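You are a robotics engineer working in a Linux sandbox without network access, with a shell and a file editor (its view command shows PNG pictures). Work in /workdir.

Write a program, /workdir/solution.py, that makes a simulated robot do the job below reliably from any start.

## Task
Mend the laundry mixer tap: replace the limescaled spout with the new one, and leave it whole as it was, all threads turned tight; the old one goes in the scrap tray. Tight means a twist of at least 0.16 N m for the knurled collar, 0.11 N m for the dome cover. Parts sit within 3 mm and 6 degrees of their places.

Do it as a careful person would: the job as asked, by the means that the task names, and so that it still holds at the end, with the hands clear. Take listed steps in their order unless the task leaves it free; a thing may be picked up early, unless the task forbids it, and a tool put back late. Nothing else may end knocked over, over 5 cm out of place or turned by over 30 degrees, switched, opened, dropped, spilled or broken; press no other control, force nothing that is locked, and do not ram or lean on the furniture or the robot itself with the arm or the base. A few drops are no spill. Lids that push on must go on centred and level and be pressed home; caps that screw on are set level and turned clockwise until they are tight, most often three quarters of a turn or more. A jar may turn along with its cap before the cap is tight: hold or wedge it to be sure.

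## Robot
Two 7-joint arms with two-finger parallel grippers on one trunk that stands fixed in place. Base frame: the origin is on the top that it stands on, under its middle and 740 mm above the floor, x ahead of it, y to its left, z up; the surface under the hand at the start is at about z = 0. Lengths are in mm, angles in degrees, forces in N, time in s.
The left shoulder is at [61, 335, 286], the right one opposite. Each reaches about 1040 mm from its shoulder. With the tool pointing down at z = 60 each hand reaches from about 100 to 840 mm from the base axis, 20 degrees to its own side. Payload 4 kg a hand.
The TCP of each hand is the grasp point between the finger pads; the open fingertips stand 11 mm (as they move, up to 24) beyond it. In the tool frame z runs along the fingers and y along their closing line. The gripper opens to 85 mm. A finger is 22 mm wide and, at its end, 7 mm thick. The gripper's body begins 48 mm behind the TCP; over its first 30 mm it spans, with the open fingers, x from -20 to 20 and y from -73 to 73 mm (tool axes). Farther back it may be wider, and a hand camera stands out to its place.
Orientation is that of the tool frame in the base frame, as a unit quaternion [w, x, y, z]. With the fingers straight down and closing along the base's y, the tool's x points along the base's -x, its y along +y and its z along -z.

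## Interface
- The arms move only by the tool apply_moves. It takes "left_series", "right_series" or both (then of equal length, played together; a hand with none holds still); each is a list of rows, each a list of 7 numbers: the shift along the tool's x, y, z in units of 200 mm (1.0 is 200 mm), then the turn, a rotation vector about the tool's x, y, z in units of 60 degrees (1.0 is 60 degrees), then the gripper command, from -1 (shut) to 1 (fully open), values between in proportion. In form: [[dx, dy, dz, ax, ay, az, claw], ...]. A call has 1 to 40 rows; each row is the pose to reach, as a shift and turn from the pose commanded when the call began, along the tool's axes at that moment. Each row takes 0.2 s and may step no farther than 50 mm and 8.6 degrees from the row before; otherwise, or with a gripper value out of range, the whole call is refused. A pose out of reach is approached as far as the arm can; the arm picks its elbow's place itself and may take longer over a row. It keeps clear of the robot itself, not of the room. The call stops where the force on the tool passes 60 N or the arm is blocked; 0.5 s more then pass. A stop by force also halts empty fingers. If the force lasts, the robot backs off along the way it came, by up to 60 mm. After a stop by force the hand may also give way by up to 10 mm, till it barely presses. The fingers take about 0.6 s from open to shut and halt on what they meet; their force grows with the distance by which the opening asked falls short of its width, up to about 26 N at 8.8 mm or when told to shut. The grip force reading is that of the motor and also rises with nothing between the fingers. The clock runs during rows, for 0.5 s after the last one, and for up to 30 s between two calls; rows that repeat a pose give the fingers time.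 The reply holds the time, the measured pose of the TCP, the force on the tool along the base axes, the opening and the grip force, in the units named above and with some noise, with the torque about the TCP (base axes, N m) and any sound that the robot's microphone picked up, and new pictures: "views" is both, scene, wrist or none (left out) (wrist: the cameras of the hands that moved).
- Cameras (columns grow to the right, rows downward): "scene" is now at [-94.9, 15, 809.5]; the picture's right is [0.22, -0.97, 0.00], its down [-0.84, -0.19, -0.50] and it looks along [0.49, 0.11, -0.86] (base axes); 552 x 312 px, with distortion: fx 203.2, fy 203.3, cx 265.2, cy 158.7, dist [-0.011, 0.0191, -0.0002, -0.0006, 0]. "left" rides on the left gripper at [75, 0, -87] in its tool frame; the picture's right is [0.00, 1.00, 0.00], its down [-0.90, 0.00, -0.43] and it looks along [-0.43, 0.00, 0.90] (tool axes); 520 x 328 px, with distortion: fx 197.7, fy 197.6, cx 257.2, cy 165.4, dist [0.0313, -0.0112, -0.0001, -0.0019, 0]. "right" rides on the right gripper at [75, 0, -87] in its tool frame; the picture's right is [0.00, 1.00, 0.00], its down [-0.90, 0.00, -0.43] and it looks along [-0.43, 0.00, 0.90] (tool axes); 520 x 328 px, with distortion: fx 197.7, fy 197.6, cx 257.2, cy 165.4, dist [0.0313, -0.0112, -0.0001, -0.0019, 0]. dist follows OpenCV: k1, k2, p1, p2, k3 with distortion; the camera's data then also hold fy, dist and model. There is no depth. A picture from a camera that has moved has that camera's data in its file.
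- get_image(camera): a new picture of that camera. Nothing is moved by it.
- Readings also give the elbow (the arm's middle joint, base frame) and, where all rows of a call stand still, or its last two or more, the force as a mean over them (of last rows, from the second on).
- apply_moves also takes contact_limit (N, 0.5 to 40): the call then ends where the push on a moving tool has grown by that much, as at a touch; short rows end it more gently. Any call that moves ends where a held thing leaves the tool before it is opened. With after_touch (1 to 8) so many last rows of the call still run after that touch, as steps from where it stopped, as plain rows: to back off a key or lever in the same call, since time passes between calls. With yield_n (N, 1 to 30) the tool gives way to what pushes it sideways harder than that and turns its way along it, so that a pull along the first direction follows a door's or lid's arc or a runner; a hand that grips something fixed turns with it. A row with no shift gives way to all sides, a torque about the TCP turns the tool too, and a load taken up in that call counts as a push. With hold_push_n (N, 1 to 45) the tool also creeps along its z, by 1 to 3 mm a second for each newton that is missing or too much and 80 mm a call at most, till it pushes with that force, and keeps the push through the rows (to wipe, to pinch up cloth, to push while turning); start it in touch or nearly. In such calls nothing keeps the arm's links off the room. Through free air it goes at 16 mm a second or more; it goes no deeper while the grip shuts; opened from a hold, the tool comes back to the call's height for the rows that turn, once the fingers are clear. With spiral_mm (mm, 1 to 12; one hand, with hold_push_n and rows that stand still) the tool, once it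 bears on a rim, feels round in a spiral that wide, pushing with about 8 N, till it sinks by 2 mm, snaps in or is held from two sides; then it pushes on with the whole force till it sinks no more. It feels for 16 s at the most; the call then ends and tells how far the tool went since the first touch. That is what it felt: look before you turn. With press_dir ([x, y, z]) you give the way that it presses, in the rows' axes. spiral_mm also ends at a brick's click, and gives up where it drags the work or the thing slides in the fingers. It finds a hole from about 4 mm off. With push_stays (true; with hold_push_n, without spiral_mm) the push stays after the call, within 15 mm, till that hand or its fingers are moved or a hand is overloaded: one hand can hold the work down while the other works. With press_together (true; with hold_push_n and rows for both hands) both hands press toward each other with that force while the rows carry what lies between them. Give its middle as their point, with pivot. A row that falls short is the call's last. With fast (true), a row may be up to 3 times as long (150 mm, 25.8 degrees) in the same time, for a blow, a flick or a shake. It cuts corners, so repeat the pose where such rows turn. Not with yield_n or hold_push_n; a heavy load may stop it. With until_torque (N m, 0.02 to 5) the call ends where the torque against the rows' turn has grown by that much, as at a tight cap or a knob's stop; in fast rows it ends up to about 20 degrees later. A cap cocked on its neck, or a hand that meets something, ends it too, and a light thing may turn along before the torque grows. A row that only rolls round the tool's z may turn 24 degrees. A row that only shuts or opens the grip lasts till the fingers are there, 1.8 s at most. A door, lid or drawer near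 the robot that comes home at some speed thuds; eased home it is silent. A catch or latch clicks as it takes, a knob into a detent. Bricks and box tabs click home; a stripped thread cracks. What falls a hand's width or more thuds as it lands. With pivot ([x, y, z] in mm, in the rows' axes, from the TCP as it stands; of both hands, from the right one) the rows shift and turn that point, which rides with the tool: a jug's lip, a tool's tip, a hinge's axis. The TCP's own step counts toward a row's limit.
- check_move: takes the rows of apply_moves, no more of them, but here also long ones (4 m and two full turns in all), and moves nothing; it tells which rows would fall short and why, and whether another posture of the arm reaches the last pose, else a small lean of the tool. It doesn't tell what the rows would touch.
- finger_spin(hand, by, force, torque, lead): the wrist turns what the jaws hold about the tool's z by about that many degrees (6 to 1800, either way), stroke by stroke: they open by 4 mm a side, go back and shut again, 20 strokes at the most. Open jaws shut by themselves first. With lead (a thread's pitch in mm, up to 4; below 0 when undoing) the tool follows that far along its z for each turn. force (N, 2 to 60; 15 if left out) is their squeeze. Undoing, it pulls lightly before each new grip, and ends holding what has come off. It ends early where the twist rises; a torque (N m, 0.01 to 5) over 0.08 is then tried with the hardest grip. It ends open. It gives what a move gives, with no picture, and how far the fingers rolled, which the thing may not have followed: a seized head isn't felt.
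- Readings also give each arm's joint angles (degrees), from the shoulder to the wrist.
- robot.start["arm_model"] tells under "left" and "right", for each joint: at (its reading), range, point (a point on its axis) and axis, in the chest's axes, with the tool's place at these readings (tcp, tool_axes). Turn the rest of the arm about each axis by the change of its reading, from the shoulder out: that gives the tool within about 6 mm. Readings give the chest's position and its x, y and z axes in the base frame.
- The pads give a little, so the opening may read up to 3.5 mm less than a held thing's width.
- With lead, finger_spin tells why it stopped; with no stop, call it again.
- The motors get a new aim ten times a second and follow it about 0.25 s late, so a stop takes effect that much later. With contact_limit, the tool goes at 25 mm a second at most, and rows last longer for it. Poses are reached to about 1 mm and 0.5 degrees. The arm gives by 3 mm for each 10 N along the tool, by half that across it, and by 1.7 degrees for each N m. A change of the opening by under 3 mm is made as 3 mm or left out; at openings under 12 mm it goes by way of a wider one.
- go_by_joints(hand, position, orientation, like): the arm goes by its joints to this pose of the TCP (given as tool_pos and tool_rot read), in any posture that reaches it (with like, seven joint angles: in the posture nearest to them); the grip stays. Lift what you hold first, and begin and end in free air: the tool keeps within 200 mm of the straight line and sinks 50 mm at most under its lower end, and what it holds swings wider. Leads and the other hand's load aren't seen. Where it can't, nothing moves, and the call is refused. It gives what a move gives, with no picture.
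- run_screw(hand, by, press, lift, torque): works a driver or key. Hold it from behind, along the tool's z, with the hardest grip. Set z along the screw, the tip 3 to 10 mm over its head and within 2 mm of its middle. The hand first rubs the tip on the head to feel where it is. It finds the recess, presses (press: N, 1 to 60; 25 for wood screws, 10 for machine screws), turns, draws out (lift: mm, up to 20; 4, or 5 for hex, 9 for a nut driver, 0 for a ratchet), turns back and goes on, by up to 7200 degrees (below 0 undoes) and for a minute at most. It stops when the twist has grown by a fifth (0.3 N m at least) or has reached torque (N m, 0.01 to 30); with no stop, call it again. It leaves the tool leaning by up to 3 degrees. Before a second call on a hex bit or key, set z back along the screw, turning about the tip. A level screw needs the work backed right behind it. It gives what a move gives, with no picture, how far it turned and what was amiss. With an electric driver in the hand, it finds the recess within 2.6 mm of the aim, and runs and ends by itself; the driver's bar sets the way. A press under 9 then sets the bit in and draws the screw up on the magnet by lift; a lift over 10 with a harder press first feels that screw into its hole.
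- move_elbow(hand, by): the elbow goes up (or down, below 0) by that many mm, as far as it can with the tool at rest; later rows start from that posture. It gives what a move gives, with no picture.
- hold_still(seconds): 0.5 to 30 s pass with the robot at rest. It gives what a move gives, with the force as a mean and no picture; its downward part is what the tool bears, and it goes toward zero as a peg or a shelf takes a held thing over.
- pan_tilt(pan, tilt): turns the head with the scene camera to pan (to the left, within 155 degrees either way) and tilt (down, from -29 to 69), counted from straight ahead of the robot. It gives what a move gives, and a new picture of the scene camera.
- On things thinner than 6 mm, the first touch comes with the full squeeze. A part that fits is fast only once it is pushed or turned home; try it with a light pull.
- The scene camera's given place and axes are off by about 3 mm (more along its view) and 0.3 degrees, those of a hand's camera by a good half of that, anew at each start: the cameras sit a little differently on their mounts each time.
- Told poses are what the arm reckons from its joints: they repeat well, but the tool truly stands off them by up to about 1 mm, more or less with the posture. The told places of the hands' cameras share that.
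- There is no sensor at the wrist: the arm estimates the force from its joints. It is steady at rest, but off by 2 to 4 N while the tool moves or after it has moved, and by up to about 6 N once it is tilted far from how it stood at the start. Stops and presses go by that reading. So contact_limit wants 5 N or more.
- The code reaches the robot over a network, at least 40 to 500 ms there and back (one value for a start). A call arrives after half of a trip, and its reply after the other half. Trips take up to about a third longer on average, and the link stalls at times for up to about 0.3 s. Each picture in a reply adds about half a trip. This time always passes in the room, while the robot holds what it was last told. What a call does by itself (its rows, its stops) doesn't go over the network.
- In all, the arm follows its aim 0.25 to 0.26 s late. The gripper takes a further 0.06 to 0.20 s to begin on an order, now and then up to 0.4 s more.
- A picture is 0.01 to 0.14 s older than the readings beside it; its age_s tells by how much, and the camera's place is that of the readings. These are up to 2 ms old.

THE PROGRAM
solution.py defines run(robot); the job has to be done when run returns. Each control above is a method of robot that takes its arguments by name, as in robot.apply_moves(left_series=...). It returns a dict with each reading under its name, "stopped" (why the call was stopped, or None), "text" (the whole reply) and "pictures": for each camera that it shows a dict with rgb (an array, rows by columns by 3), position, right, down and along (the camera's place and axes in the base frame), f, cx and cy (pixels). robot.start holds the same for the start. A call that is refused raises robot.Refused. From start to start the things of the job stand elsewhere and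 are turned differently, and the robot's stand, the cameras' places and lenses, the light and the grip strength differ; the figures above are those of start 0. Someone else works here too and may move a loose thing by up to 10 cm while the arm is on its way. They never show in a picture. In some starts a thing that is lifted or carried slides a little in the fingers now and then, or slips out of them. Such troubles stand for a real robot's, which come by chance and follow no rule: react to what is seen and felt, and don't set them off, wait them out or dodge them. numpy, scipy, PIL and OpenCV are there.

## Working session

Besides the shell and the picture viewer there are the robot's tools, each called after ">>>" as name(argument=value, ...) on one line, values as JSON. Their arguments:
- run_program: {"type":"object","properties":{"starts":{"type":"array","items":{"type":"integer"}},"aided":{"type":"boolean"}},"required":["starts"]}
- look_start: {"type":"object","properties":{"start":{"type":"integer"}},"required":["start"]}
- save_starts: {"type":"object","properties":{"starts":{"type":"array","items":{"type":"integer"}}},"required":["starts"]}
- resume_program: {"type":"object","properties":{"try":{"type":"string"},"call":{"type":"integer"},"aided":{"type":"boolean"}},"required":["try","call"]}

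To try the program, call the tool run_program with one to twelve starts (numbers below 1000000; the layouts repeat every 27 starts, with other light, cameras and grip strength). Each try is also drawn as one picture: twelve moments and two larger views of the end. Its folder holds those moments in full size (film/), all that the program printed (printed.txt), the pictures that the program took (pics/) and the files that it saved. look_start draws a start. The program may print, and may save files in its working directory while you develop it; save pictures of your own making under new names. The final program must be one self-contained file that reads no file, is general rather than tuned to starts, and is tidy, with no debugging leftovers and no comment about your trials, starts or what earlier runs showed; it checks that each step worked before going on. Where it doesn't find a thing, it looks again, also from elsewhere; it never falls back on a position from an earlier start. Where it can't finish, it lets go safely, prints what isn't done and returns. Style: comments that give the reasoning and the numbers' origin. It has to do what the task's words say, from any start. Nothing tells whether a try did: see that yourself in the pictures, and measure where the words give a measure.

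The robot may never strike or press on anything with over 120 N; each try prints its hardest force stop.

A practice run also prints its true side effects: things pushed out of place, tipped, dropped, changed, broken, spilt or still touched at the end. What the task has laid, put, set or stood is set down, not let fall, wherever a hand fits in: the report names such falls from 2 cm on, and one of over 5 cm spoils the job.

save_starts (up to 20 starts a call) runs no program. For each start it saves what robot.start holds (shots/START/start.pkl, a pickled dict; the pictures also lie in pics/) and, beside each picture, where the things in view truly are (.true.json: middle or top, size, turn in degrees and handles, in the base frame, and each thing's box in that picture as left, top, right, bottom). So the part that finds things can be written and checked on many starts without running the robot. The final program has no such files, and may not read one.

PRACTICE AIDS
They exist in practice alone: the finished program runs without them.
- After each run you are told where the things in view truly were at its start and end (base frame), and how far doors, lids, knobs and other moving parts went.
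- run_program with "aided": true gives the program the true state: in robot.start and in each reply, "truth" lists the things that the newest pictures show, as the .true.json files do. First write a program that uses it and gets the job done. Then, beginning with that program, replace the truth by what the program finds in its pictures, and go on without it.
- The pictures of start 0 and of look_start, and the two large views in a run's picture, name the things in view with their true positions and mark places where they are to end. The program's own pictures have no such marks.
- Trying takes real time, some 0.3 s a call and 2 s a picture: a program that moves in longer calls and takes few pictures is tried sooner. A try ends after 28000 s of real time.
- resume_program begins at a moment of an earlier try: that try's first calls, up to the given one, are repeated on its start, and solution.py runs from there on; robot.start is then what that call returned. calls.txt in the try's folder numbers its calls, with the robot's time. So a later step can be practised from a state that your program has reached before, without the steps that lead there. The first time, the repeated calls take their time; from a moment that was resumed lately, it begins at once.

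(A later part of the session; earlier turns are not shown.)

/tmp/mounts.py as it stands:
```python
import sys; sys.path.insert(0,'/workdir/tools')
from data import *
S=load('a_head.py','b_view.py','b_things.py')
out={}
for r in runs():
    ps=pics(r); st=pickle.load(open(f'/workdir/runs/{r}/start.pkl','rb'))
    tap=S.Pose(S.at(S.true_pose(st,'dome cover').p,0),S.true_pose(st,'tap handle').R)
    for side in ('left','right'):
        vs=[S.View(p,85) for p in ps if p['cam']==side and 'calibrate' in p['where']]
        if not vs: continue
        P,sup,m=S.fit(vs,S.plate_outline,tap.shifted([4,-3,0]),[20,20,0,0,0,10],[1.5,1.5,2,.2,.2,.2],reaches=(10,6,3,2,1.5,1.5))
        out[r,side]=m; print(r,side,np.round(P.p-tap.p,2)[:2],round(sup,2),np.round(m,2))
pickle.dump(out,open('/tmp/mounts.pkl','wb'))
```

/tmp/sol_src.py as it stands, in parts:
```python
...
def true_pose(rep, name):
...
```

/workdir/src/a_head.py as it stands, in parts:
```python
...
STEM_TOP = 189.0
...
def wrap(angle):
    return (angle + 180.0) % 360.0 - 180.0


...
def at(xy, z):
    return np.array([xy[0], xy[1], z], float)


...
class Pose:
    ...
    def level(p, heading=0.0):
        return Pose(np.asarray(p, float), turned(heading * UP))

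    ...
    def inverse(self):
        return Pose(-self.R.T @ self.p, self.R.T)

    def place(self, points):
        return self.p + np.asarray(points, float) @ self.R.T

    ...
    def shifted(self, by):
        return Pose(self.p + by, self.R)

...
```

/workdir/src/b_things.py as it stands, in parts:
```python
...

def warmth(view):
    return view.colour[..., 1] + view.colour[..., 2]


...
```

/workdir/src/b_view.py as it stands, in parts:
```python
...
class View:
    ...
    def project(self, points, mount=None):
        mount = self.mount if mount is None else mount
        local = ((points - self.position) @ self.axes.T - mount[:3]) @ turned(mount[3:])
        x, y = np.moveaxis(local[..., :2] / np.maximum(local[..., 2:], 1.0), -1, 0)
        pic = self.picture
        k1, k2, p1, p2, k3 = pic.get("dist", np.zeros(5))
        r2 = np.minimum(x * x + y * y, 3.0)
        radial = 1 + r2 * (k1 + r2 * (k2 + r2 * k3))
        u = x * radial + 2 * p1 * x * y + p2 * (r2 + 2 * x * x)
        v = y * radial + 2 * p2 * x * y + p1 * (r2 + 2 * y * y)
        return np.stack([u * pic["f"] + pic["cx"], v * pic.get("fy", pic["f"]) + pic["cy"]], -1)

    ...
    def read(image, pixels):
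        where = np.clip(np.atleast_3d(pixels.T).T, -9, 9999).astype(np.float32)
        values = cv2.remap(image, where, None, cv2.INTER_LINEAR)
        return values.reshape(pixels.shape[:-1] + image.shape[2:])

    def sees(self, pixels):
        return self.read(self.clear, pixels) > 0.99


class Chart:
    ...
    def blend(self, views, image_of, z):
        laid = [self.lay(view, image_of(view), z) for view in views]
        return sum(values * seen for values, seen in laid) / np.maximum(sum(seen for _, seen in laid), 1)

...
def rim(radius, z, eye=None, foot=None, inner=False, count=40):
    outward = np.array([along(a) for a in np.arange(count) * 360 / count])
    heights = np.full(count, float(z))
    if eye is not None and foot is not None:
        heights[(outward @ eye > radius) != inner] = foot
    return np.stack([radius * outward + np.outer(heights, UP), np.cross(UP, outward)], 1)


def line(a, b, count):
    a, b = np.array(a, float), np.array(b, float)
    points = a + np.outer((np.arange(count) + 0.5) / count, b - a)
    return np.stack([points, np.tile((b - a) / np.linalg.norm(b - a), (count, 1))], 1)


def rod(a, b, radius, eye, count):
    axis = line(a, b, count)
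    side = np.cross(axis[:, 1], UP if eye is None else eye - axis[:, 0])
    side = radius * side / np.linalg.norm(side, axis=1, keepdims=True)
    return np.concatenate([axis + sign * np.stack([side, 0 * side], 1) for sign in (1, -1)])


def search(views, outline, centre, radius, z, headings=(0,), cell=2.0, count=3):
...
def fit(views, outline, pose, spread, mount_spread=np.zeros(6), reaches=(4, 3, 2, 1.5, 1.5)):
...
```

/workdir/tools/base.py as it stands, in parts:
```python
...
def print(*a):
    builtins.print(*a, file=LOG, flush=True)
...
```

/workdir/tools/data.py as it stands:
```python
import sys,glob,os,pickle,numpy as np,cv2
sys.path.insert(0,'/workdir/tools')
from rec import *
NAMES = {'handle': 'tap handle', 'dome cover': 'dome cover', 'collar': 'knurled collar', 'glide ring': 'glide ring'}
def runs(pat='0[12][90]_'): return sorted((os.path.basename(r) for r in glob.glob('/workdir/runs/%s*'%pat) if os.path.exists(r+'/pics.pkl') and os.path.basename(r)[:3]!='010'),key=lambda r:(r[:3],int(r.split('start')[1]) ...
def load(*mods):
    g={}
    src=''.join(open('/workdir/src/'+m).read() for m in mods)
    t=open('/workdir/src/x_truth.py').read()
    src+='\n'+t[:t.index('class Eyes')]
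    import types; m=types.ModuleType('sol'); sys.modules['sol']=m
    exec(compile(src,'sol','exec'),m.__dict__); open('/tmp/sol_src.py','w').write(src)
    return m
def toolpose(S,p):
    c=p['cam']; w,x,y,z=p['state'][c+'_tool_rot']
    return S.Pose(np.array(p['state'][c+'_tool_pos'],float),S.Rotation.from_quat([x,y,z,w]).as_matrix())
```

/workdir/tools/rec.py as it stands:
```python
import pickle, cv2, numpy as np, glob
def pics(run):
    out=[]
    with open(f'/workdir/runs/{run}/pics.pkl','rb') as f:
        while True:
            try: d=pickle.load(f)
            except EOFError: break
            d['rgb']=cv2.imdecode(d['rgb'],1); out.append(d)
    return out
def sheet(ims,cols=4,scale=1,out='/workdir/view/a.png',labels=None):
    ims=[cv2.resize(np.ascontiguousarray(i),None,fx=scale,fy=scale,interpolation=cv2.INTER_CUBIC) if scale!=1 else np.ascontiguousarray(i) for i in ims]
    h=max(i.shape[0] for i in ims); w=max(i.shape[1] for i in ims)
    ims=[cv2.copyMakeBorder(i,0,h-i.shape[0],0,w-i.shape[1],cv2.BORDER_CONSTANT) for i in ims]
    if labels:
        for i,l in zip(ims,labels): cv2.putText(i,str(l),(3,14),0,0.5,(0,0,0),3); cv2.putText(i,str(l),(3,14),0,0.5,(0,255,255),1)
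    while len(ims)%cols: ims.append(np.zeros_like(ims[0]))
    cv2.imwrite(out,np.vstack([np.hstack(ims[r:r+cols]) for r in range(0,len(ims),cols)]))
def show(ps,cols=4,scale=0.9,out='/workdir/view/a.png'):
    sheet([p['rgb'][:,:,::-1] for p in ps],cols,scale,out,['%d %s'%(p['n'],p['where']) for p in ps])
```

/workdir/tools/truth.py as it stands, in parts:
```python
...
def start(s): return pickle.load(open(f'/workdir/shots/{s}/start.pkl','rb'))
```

View /workdir/view/a.png

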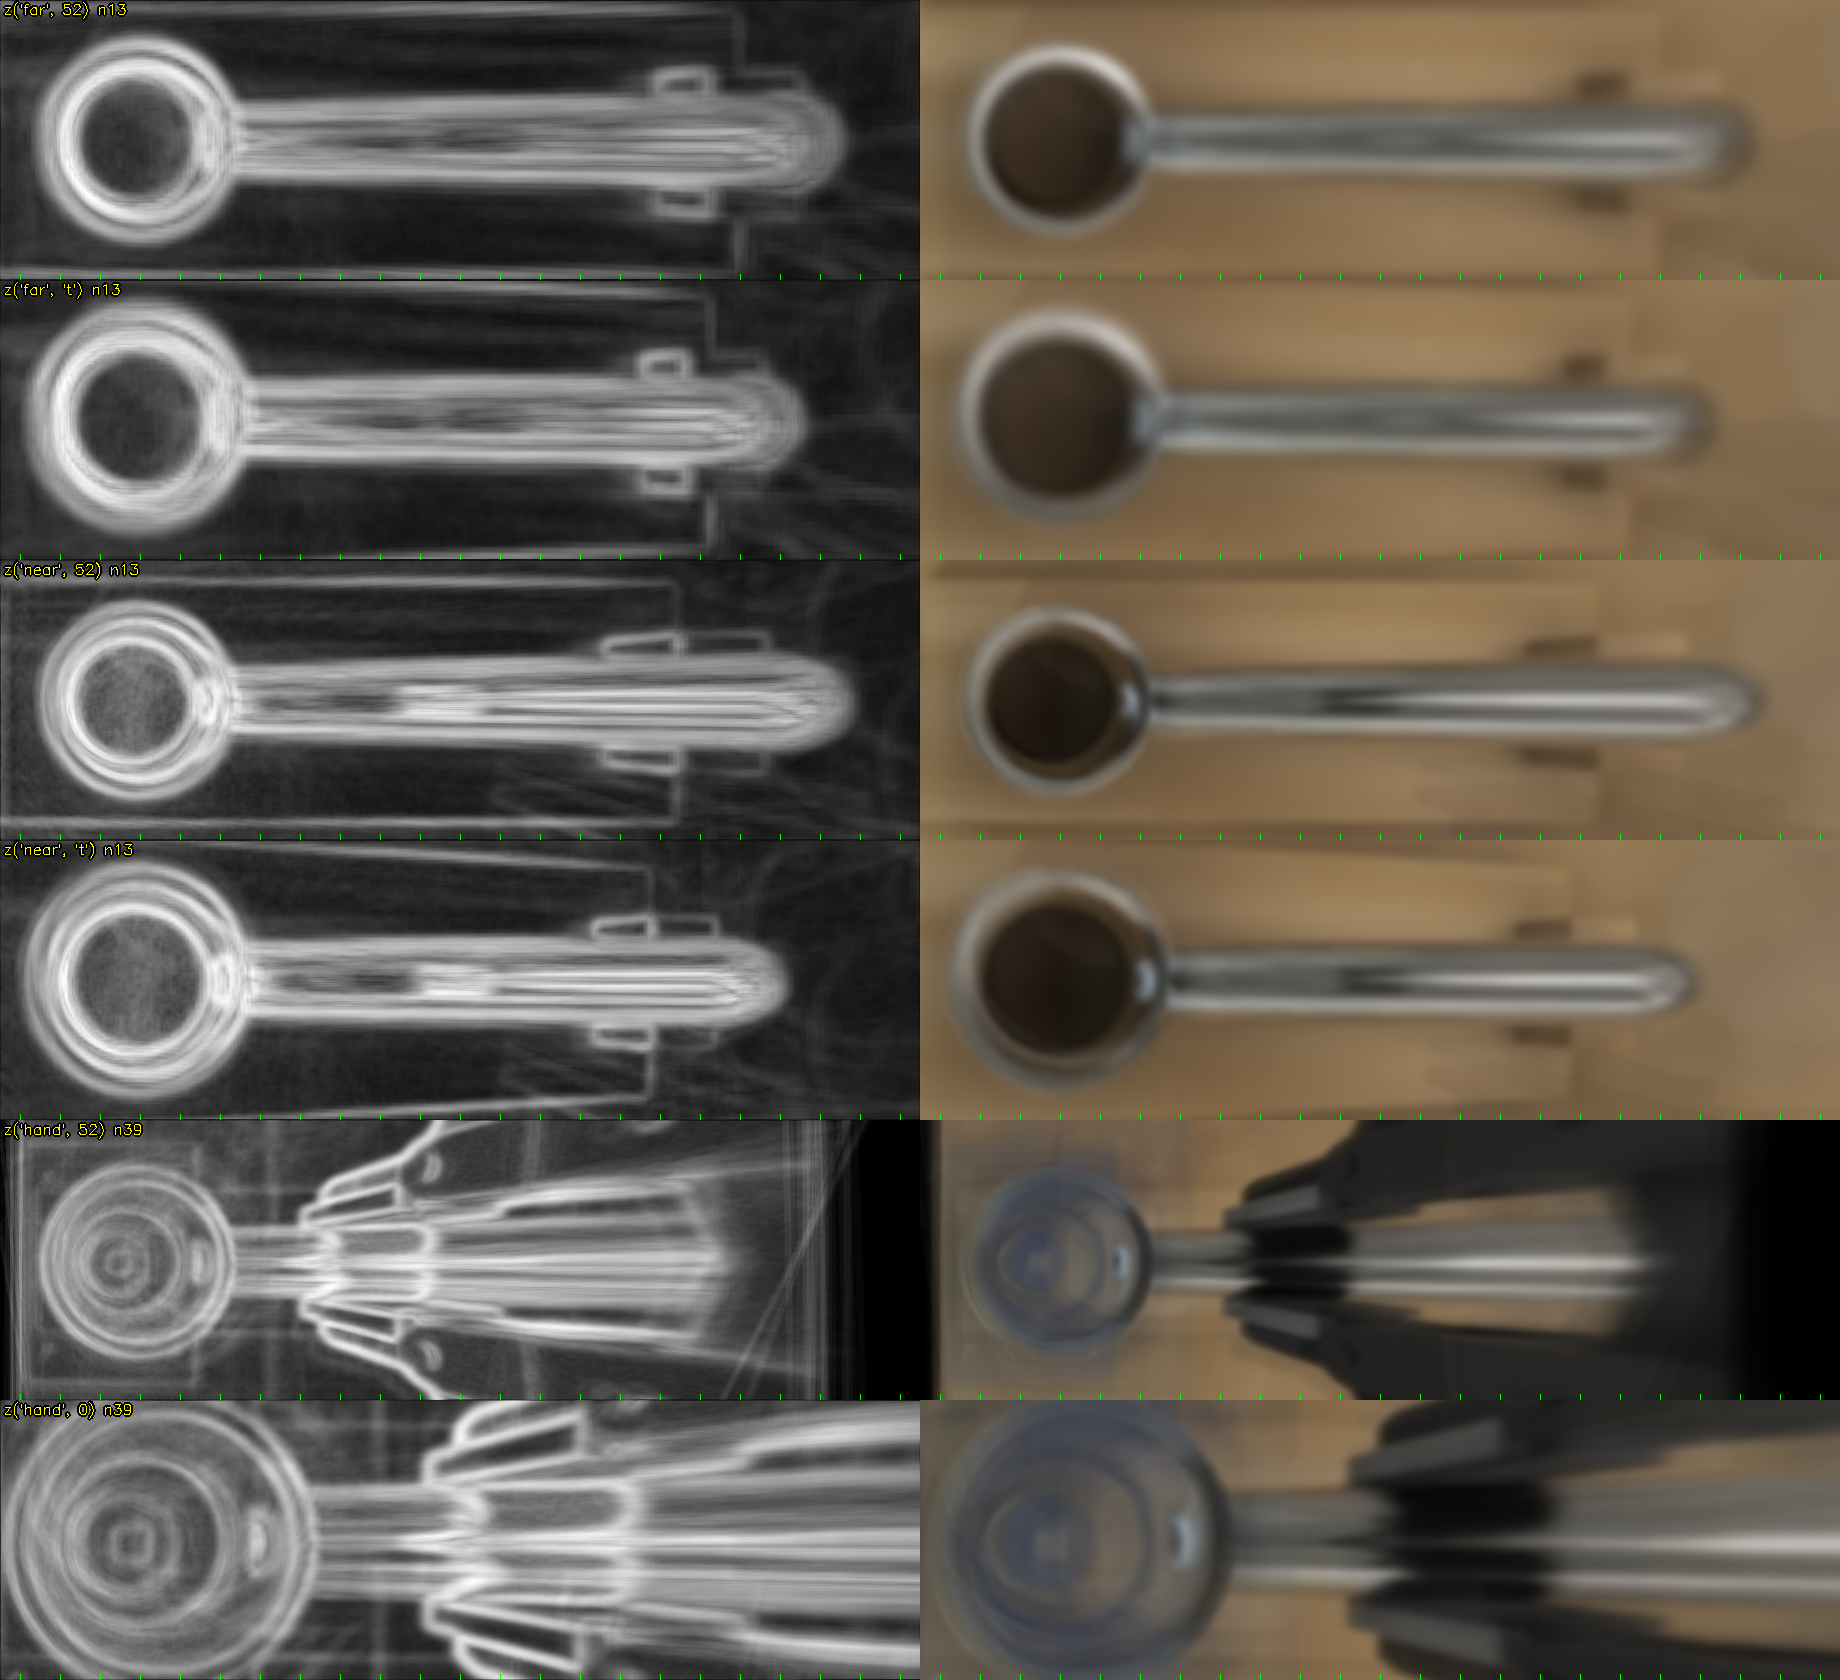

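```bash
cd /workdir && python - <<'EOF'
s=open('src/b_things.py').read()
s=s.replace('''def warmth(view):''','''def stem_outline(eye):
    corners = [(4.5 * x, 4.5 * y, STEM_TOP) for x, y in ((1, 1), (-1, 1), (-1, -1), (1, -1))]
    return np.concatenate([line(corners[k - 1], corners[k], 8)[1:-1] for k in range(4)])


def sleeve_outline(eye):
    return np.concatenate([rim(23.8, 52), rim(20.2, 52)])


def spout_outline(eye):
    return np.concatenate([sleeve_outline(eye), rod((35, 0, 31.4), (140, 0, 63.5), 8.7, eye, 30)])


def held_spout_outline(eye):
    return np.concatenate([sleeve_outline(eye), rim(20.7, 0)])


def handle_outline(eye):
    dots = [rim(2.7, 27, count=8) + [[6.3, y, 0], [0, 0, 0]] for y in (-5.1, 5.1)]
    sides = [line((25, y, 24), (97, y, 38), 18) for y in (-8.3, 8.3)]
    return np.concatenate([rim(22, 23)[3:-2], *dots, *sides, line((98, -7, 38.5), (98, 7, 38.5), 6)])


def dome_outline(eye):
    return np.concatenate([rim(23, 11), rim(12, 18)])


def collar_outline(eye):
    return np.concatenate([rim(23.7, 12, eye, 0), rim(19.5, 12, eye, 0, inner=True)])


def ring_outline(eye):
    return np.concatenate([rim(25, 8, eye, 0), rim(20.5, 8, eye, 0, inner=True)])


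def warmth(view):''')
open('src/b_things.py','w').write(s)
EOF
cat > /tmp/t5.py <<'EOF'
import sys,time; sys.path.insert(0,'/workdir/tools')
from data import *
S=load('a_head.py','b_view.py','b_things.py')
M=pickle.load(open('/tmp/mounts.pkl','rb'))
for r in runs():
    ps=pics(r); st=pickle.load(open(f'/workdir/runs/{r}/start.pkl','rb'))
    tap=S.Pose(S.at(S.true_pose(st,'dome cover').p,0),S.true_pose(st,'tap handle').R)
    T=S.true_pose(st,'new spout')
    vs=[S.View(p,85) for p in ps if 'calibrate<use<do' in p['where']][:4]
    t=time.time()
    f=S.search(vs,S.spout_outline,tap.p,350,20,np.arange(0,360,4),cell=2.5,count=4)
    h=[round(S.search(vs,S.handle_outline,tap.p,4,171,[tap.heading+d],count=1)[0][0],2) for d in (0,180)]
    print(r,'%.1fs'%(time.time()-t),h,np.round(tap.inverse().place(T.p)[:2]),round(S.wrap(T.heading-tap.heading)),[(round(s,2),round(np.linalg.norm(P.p-T.p)),round(S.wrap(P.heading-T.heading))) for s,P in f])
    sc=[S.View(ps[0])]
    f=S.search(sc,S.spout_outline,tap.p,350,20,np.arange(0,360,4),cell=2.5,count=4)
    print('    scene',[(round(s,2),round(np.linalg.norm(P.p-T.p)),round(S.wrap(P.heading-T.heading))) for s,P in f])
    for side in ('left','right'):
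        vs=[S.View(p,85) for p in ps if p['cam']==side and 'calibrate<use<plan' in p['where']]
        if vs:
            P,sup,m=S.fit(vs,S.stem_outline,tap.shifted([1,-1,0]),[3,3,0,0,0,0],[1.5,1.5,0,0,0,0],reaches=(3,2,1.5,1.5))
            print('    stem',np.round(P.p-tap.p,2),round(sup,2),np.round(m[:2],2),np.round(M[r,side][:5],2))
EOF
python /tmp/t5.py
```

```text
019_start10 1.7s [0.6, 0.18] [ 43. 302.] -37 [(0.72, 2, 2), (0.37, 518, 34), (0.37, 436, 114), (0.36, 303, -46)]
    scene [(0.65, 5, 2), (0.46, 538, 158), (0.42, 624, 6), (0.41, 337, -46)]
    stem [-0.31  0.02  0.  ] 0.89 [0.02 0.7 ] [ 0.05 -0.25  0.95 -0.04  0.09]
019_start17 1.5s [0.64, 0.19] [ 66. 233.] 10 [(0.7, 2, 2), (0.39, 385, -90), (0.37, 322, 150), (0.37, 394, -18)]
    scene [(0.67, 4, 2), (0.49, 264, -10), (0.44, 251, -6), (0.42, 606, 170)]
020_start2 1.5s [0.65, 0.21] [ 74. 220.] -26 [(0.77, 1, 2), (0.38, 231, 26), (0.36, 575, -166), (0.35, 42, 18)]
    scene [(0.67, 5, 2), (0.49, 230, 22), (0.47, 277, 22), (0.42, 254, 22)]
    stem [-0.44 -0.73  0.  ] 0.87 [1.17 1.78] [ 0.62  1.11 -2.14 -0.29  0.08]
020_start5 1.6s [0.57, 0.18] [-97. 148.] 11 [(0.78, 4, 1), (0.39, 18, 9), (0.38, 41, -11), (0.37, 181, -163)]
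    scene [(0.75, 5, 1), (0.45, 129, -11), (0.45, 17, 5), (0.41, 525, 169)]
    stem [ 0.63 -0.73  0.  ] 0.9 [0.61 0.24] [ 0.24 -0.8   2.81 -0.04  0.08]
020_start8 1.5s [0.51, 0.17] [ 90. 193.] 21 [(0.59, 4, 3), (0.42, 449, -13), (0.38, 41, 7), (0.36, 213, -21)]
    scene [(0.58, 269, -21), (0.55, 1, 3), (0.46, 216, -17), (0.43, 387, 147)]
    stem [-0.61 -1.53  0.  ] 0.95 [ 1.44 -0.68] [ 1.14  0.6  -4.26  0.02  0.12]
020_start9 1.5s [0.65, 0.11] [-114.  211.] 2 [(0.8, 2, 2), (0.42, 44, 86), (0.41, 39, 18), (0.4, 244, -2)]
    scene [(0.64, 2, 2), (0.45, 219, -6), (0.41, 201, -6), (0.41, 619, -174)]
    stem [ 0.56 -0.24  0.  ] 0.83 [1.56 2.45] [ 0.94  1.04  2.27 -0.19  0.15]
020_start14 1.5s [0.59, 0.23] [-17. 238.] 31 [(0.73, 4, 1), (0.41, 465, 153), (0.39, 239, -31), (0.35, 424, -31)]
    scene [(0.77, 11, 5), (0.5, 259, -27), (0.47, 238, -31), (0.42, 497, 157)]
    stem [ 0.48 -0.65  0.  ] 0.85 [-1.61  1.35] [-1.47 -0.12  0.65 -0.23 -0.  ]
020_start15 1.5s [0.67, 0.25] [-30. 164.] 1 [(0.77, 4, 3), (0.38, 49, -5), (0.38, 296, -9), (0.38, 168, -1)]
    scene [(0.76, 3, 3), (0.53, 175, 3), (0.47, 75, -1), (0.43, 159, -1)]
020_start21 1.5s [0.5, 0.1] [107. 201.] 18 [(0.51, 2, 2), (0.48, 397, 162), (0.43, 487, 2), (0.4, 411, 158)]
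    scene [(0.78, 4, 2), (0.54, 283, -18), (0.52, 409, 162), (0.48, 518, -2)]
    stem [0.48 0.77 0.  ] 0.88 [1.63 2.88] [ 0.64  2.19 -1.83 -0.19  0.19]
020_start24 1.5s [0.63, 0.21] [ 96. 240.] -5 [(0.56, 1, 1), (0.39, 257, 5), (0.38, 538, 173), (0.33, 252, -171)]
    scene [(0.77, 10, 1), (0.54, 331, 1), (0.42, 316, -23), (0.41, 273, 1)]
020_start26 1.5s [0.57, 0.16] [ 69. 252.] 3 [(0.7, 2, 1), (0.36, 226, -95), (0.36, 361, -159), (0.34, 221, -95)]
    scene [(0.74, 5, 1), (0.5, 293, -7), (0.44, 276, 1), (0.43, 384, -163)]
    stem [-0.4  -0.82  0.  ] 0.9 [0.87 1.27] [0.31 0.72 0.9  0.04 0.14]
020_start28 1.5s [0.48, 0.11] [-22. 271.] -33 [(0.75, 1, 1), (0.39, 410, 29), (0.39, 577, 177), (0.37, 273, 33)]
    scene [(0.72, 7, -3), (0.5, 290, 33), (0.48, 275, 33), (0.46, 13, 5)]
    stem [-0.06 -0.57  0.  ] 0.82 [0.31 1.04] [ 0.36  0.72 -0.15 -0.11  0.04]
020_start33 1.5s [0.51, 0.17] [ 39. 200.] -8 [(0.69, 3, 0), (0.38, 518, 44), (0.37, 146, 172), (0.37, 199, 8)]
    scene [(0.7, 8, 0), (0.52, 238, 4), (0.47, 19, -4), (0.43, 210, 12)]
020_start38 1.5s [0.5, 0.18] [-93. 192.] -11 [(0.72, 1, -1), (0.39, 22, 3), (0.37, 363, -153), (0.37, 82, 7)]
    scene [(0.71, 7, 3), (0.57, 186, 11), (0.43, 403, -149), (0.42, 195, 7)]
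    stem [-0.33 -0.35  0.  ] 0.91 [-0.02  1.15] [-0.12  0.99  0.6   0.05  0.03]
```

```bash
cd /workdir && python - <<'EOF'
import pickle
for r in ('020_start5','020_start8'):
    st=pickle.load(open(f'runs/{r}/start.pkl','rb'))
    for t in st['truth']: print({k:v for k,v in t.items() if k not in('box',)})
    print({k:v for k,v in st['pictures']['left'].items() if k!='rgb'})
EOF
sed -i 's/return np.stack(\[u \* pic\["f"\] + pic\["cx"\], v \* pic.get("fy", pic\["f"\]) + pic\["cy"\]\], -1)/return np.stack([u * pic["f"] + pic["cx"], v * pic.get("fy", pic["f"]) + pic["cy"]], -1) - 0.5/' src/b_view.py; python /tmp/mounts.py | awk '{print}' | tail -24; python - <<'EOF'
import pickle,numpy as np
M=np.array(list(pickle.load(open('/tmp/mounts.pkl','rb')).values())); print(M.mean(0).round(2),M.std(0).round(2))
EOF
```

```text
{'name': 'new spout', 'centre': [290.0, -263.0, 59.0], 'size': [48.0, 204.0, 77.0], 'yaw': -79.0, 'tilt': 0, 'foot_top_z': [20.0, 97.0]}
{'name': 'glide ring', 'centre': [269.0, -100.0, 134.0], 'size': [50.0, 50.0, 8.0], 'yaw': -90.0, 'tilt': 1, 'foot_top_z': [130.0, 139.0]}
{'name': 'knurled collar', 'centre': [270.0, -100.0, 145.0], 'size': [48.0, 48.0, 12.0], 'yaw': -90.0, 'tilt': 0, 'foot_top_z': [139.0, 151.0]}
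{'name': 'dome cover', 'centre': [270.0, -100.0, 160.0], 'size': [48.0, 48.0, 18.0], 'yaw': -90.0, 'tilt': 0, 'foot_top_z': [151.0, 169.0]}
{'name': 'tap handle', 'centre': [232.0, -100.0, 190.0], 'size': [45.0, 121.0, 40.0], 'yaw': -90.0, 'tilt': 0, 'foot_top_z': [171.0, 210.0]}
{'name': 'limescaled spout', 'centre': [191.0, -100.0, 117.0], 'size': [48.0, 204.0, 77.0], 'yaw': -90.0, 'tilt': 1, 'foot_top_z': [77.0, 158.0]}
{'name': 'mixer scrap', 'top': [268.0, 165.0, 4.0], 'size': [154.0, 264.0], 'yaw': -97.0}
{'name': 'scrap tray', 'centre': [268.0, 165.0, 14.0], 'size': [160.0, 270.0, 28.0], 'yaw': -97.0, 'tilt': 0, 'foot_top_z': [0.0, 28.0]}
{'position': array([384.2,  28. , 476. ]), 'right': array([ 6.0e-04,  1.0e+00, -1.7e-03]), 'down': array([9.013e-01, 1.000e-04, 4.332e-01]), 'along': array([ 0.4332, -0.0018, -0.9013]), 'f': 197.7, 'cx': 257.2, 'cy': 165.4, 'fy': 197.6, 'dist': array([ 0.0313, -0.0112, -0.0001, -0.0019,  0.    ]), 'model': 'radial', 'age_s': 0.121}
{'name': 'new spout', 'centre': [257.0, -271.0, 59.0], 'size': [48.0, 204.0, 77.0], 'yaw': -69.0, 'tilt': 0, 'foot_top_z': [20.0, 97.0]}
{'name': 'glide ring', 'centre': [419.0, -50.0, 134.0], 'size': [50.0, 50.0, 8.0], 'yaw': -90.0, 'tilt': 1, 'foot_top_z': [130.0, 139.0]}
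{'name': 'knurled collar', 'centre': [420.0, -50.0, 145.0], 'size': [48.0, 48.0, 12.0], 'yaw': -90.0, 'tilt': 0, 'foot_top_z': [139.0, 151.0]}
{'name': 'dome cover', 'centre': [420.0, -50.0, 160.0], 'size': [48.0, 48.0, 18.0], 'yaw': -90.0, 'tilt': 0, 'foot_top_z': [151.0, 169.0]}
{'name': 'tap handle', 'centre': [382.0, -50.0, 190.0], 'size': [45.0, 121.0, 40.0], 'yaw': -90.0, 'tilt': 0, 'foot_top_z': [171.0, 210.0]}
{'name': 'limescaled spout', 'centre': [341.0, -50.0, 117.0], 'size': [48.0, 204.0, 77.0], 'yaw': -90.0, 'tilt': 1, 'foot_top_z': [77.0, 158.0]}
{'name': 'mixer scrap', 'top': [514.0, 207.0, 4.0], 'size': [154.0, 264.0], 'yaw': -91.0}
{'name': 'spout stand', 'centre': [267.0, -268.0, 24.0], 'size': [80.0, 225.0, 48.0], 'yaw': -69.0, 'tilt': 0, 'foot_top_z': [0.0, 48.0]}
{'position': array([280.2, 123.3, 513.8]), 'right': array([ 0.0011,  1.    , -0.0031]), 'down': array([9.031e-01, 3.000e-04, 4.294e-01]), 'along': array([ 0.4294, -0.0033, -0.9031]), 'f': 197.7, 'cx': 257.2, 'cy': 165.4, 'fy': 197.6, 'dist': array([ 0.0313, -0.0112, -0.0001, -0.0019,  0.    ]), 'model': 'radial', 'age_s': 0.112}
019_start10 left [-0.69  0.  ] 0.78 [-0.26 -0.66  1.27  0.04  0.02  0.01]
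019_start10 right [ 0.74 -0.83] 0.78 [-0.78  0.59  0.14 -0.15 -0.09 -0.04]
019_start17 right [-0.32 -0.23] 0.79 [ 0.41 -1.14 -1.43  0.09 -0.03 -0.02]
020_start2 left [ 0.53 -0.07] 0.81 [-1.04 -0.01 -1.3   0.01 -0.03 -0.01]
020_start2 right [-0.65 -0.74] 0.8 [ 0.31  0.73 -1.9  -0.21  0.   -0.01]
020_start5 left [ 1.2 -0.9] 0.8 [-0.62  0.43  3.22  0.01  0.01  0.01]
020_start5 right [ 1.05 -0.87] 0.82 [-0.16 -1.21  3.11  0.04  0.02  0.02]
020_start8 left [-0.77 -1.97] 0.83 [ 0.89  0.24 -3.87  0.11  0.04  0.01]
020_start8 right [-1.24 -0.04] 0.85 [ 0.65  0.54 -4.93  0.19 -0.01 -0.02]
020_start9 left [0.54 0.3 ] 0.8 [ 0.31  0.06  0.88  0.03 -0.01 -0.01]
020_start9 right [ 0.86 -0.23] 0.75 [ 0.55  0.7   2.54 -0.11  0.08  0.03]
020_start14 left [0.67 0.05] 0.78 [-0.6   0.36  2.96 -0.02  0.05  0.03]
020_start14 right [ 0.54 -0.65] 0.85 [-1.8  -0.5   1.01 -0.15 -0.07 -0.01]
020_start15 left [ 0.32 -0.12] 0.7 [ 0.07 -0.53  2.42  0.03  0.05  0.02]
020_start21 left [0.53 0.91] 0.81 [ 0.31  1.84 -1.43 -0.11  0.12  0.05]
020_start21 right [ 0.3  -0.38] 0.79 [-0.22  0.56  1.52 -0.15 -0.01 -0.  ]
020_start24 left [-0.23 -0.74] 0.8 [-0.15  0.27  0.74 -0.07 -0.02 -0.01]
020_start26 left [ 0.12 -0.39] 0.78 [ 0.79 -0.38 -2.12  0.2  -0.02 -0.02]
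020_start26 right [-0.7 -0.9] 0.83 [0.05 0.33 1.17 0.12 0.07 0.03]
020_start28 left [ 0.61 -0.53] 0.82 [-1.25  0.99  2.56 -0.15 -0.06 -0.01]
020_start28 right [ 0.17 -0.56] 0.84 [ 0.05  0.21  0.25 -0.05 -0.04 -0.02]
020_start33 left [-0.29 -0.71] 0.77 [ 1.15  0.74 -2.07 -0.06  0.02 -0.  ]
020_start38 left [0.38 0.65] 0.8 [-0.21 -1.2  -3.7   0.21 -0.14 -0.06]
020_start38 right [ 0.06 -0.07] 0.8 [-0.34  0.57  0.95  0.13 -0.05 -0.02]
[-0.08  0.15  0.08 -0.   -0.   -0.  ] [0.69 0.73 2.3  0.12 0.06 0.02]
```

```bash
cd /workdir && cat > /tmp/t6.py <<'EOF'
import sys,time; sys.path.insert(0,'/workdir/tools')
from data import *
S=load('a_head.py','b_view.py','b_things.py')
M=pickle.load(open('/tmp/mounts.pkl','rb'))
OUT={'handle':S.handle_outline,'dome cover':S.dome_outline,'collar':S.collar_outline,'glide ring':S.ring_outline}
st={}
for r in runs():
    for p in pics(r):
        if 'part<locate' not in p['where']: continue
        v=S.View(p,70,mount=M[r,p['cam']]*[1,1,.3,1,1,1])
        for part in S.PARTS:
            T=S.true_pose(p,NAMES[part.name])
            if T is None or T.p[2]>5 or np.linalg.norm((T.p-v.position)[:2])>170: continue
            if not v.sees(v.project(T.place(S.rim(30,0)[:,0]))).all(): continue
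            T=S.Pose.level(S.at(T.p,0),T.heading)
            P,sup,_=S.fit([v],OUT[part.name],T,[3,3,0,0,0,5])
            col=lambda rad,z: np.median(v.read(v.colour,v.project(P.place(S.rim(rad,z)[:,0]))),0)
            ar=col(36,0)
            st.setdefault(part.name,[]).append(np.r_[sup,(P.p-T.p)[:2],col(22,min(part.height,18))-ar,col(15,0 if part.height<15 else part.height-2)-ar,col(6,0 if part.height<20 else 27)-ar])
np.set_printoptions(linewidth=200,suppress=True,precision=2)
for k,a in st.items():
    a=np.array(a); print(k,len(a)); print(np.percentile(a,[0,5,50,95,100],axis=0))
EOF
python /tmp/t6.py
```

```text
dome cover 28
[[ 0.45 -1.46 -1.17 -0.21 -0.11 -0.21 -0.56 -0.31 -0.46 -0.89 -0.17 -0.28]
 [ 0.56 -0.94 -1.11 -0.17 -0.1  -0.18 -0.35 -0.29 -0.44 -0.88 -0.15 -0.26]
 [ 0.64  0.5   0.17 -0.05 -0.07 -0.13  0.02 -0.25 -0.36 -0.7  -0.06 -0.16]
 [ 0.79  2.86  2.    0.01  0.04 -0.05  0.27 -0.06 -0.31 -0.44  0.08 -0.07]
 [ 0.83  3.23  2.29  0.03  0.13  0.    0.54  0.02 -0.23 -0.42  0.16 -0.05]]
collar 25
[[ 0.49 -4.16 -3.16 -0.85  0.01  0.23 -0.53 -0.02 -0.05 -0.35 -0.02 -0.05]
 [ 0.63 -3.38 -2.65 -0.7   0.02  0.31 -0.52 -0.02 -0.04 -0.26 -0.02 -0.04]
 [ 0.85 -0.73 -0.02 -0.08  0.06  0.44 -0.44  0.02  0.05 -0.2  -0.   -0.02]
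 [ 0.95  1.3   3.89  0.09  0.19  0.48 -0.32  0.2   0.15 -0.11  0.12  0.07]
 [ 0.96  4.46  4.48  0.29  0.25  0.49 -0.24  0.26  0.18 -0.07  0.15  0.1 ]]
glide ring 14
[[ 0.71 -2.52 -0.89 -0.78 -0.23 -0.37 -0.35 -0.02 -0.04 -0.12 -0.02 -0.03]
 [ 0.72 -1.78 -0.7  -0.74 -0.2  -0.35 -0.35 -0.02 -0.04 -0.11 -0.01 -0.03]
 [ 0.85  0.27  0.24 -0.59 -0.17 -0.3  -0.27 -0.   -0.02 -0.06  0.   -0.01]
 [ 0.9   2.33  1.16 -0.45  0.09 -0.17 -0.14  0.13  0.08 -0.01  0.04  0.03]
 [ 0.91  2.33  1.18 -0.42  0.1  -0.11 -0.09  0.16  0.11 -0.    0.08  0.06]]
handle 33
[[ 0.68 -1.94 -2.58 -0.29 -0.21 -0.34 -0.41 -0.37 -0.5  -0.19 -0.38 -0.55]
 [ 0.72 -0.76 -1.98 -0.17 -0.19 -0.31 -0.28 -0.31 -0.45 -0.12 -0.32 -0.48]
 [ 0.79  0.42 -0.29  0.02 -0.14 -0.26  0.06 -0.24 -0.37  0.29 -0.26 -0.41]
 [ 0.86  1.44  0.86  0.26 -0.07 -0.19  0.51 -0.19 -0.31  0.54 -0.21 -0.33]
 [ 0.88  2.09  1.2   0.27 -0.06 -0.18  0.54 -0.16 -0.27  0.57 -0.16 -0.32]]
```

```bash
cd /workdir && cat > /tmp/t7.py <<'EOF'
import sys,time; sys.path.insert(0,'/workdir/tools')
from data import *
S=load('a_head.py','b_view.py','b_things.py')
ims=[];lab=[]
for r in runs():
    ps=pics(r); st=pickle.load(open(f'/workdir/runs/{r}/start.pkl','rb'))
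    tap=S.Pose(S.at(S.true_pose(st,'dome cover').p,0),S.true_pose(st,'tap handle').R)
    vs=[S.View(ps[0])]+[S.View(p,85) for p in ps if 'calibrate<use<do' in p['where']][:4]
    ch=S.Chart(tap.p,500,4)
    w=ch.blend(vs,S.woodness,0)
    rgb=np.dstack([ch.blend(vs,lambda v:v.rgb[...,k],0) for k in (2,1,0)])
    a=np.uint8(np.dstack([w>0.45,w,w])*255)
    ims+=[np.uint8(rgb)[::-1,::-1],a[::-1,::-1]]; lab+=[r[4:],'']
sheet(ims,8,labels=lab)
EOF
python /tmp/t7.py
```

```text
(no output)
```

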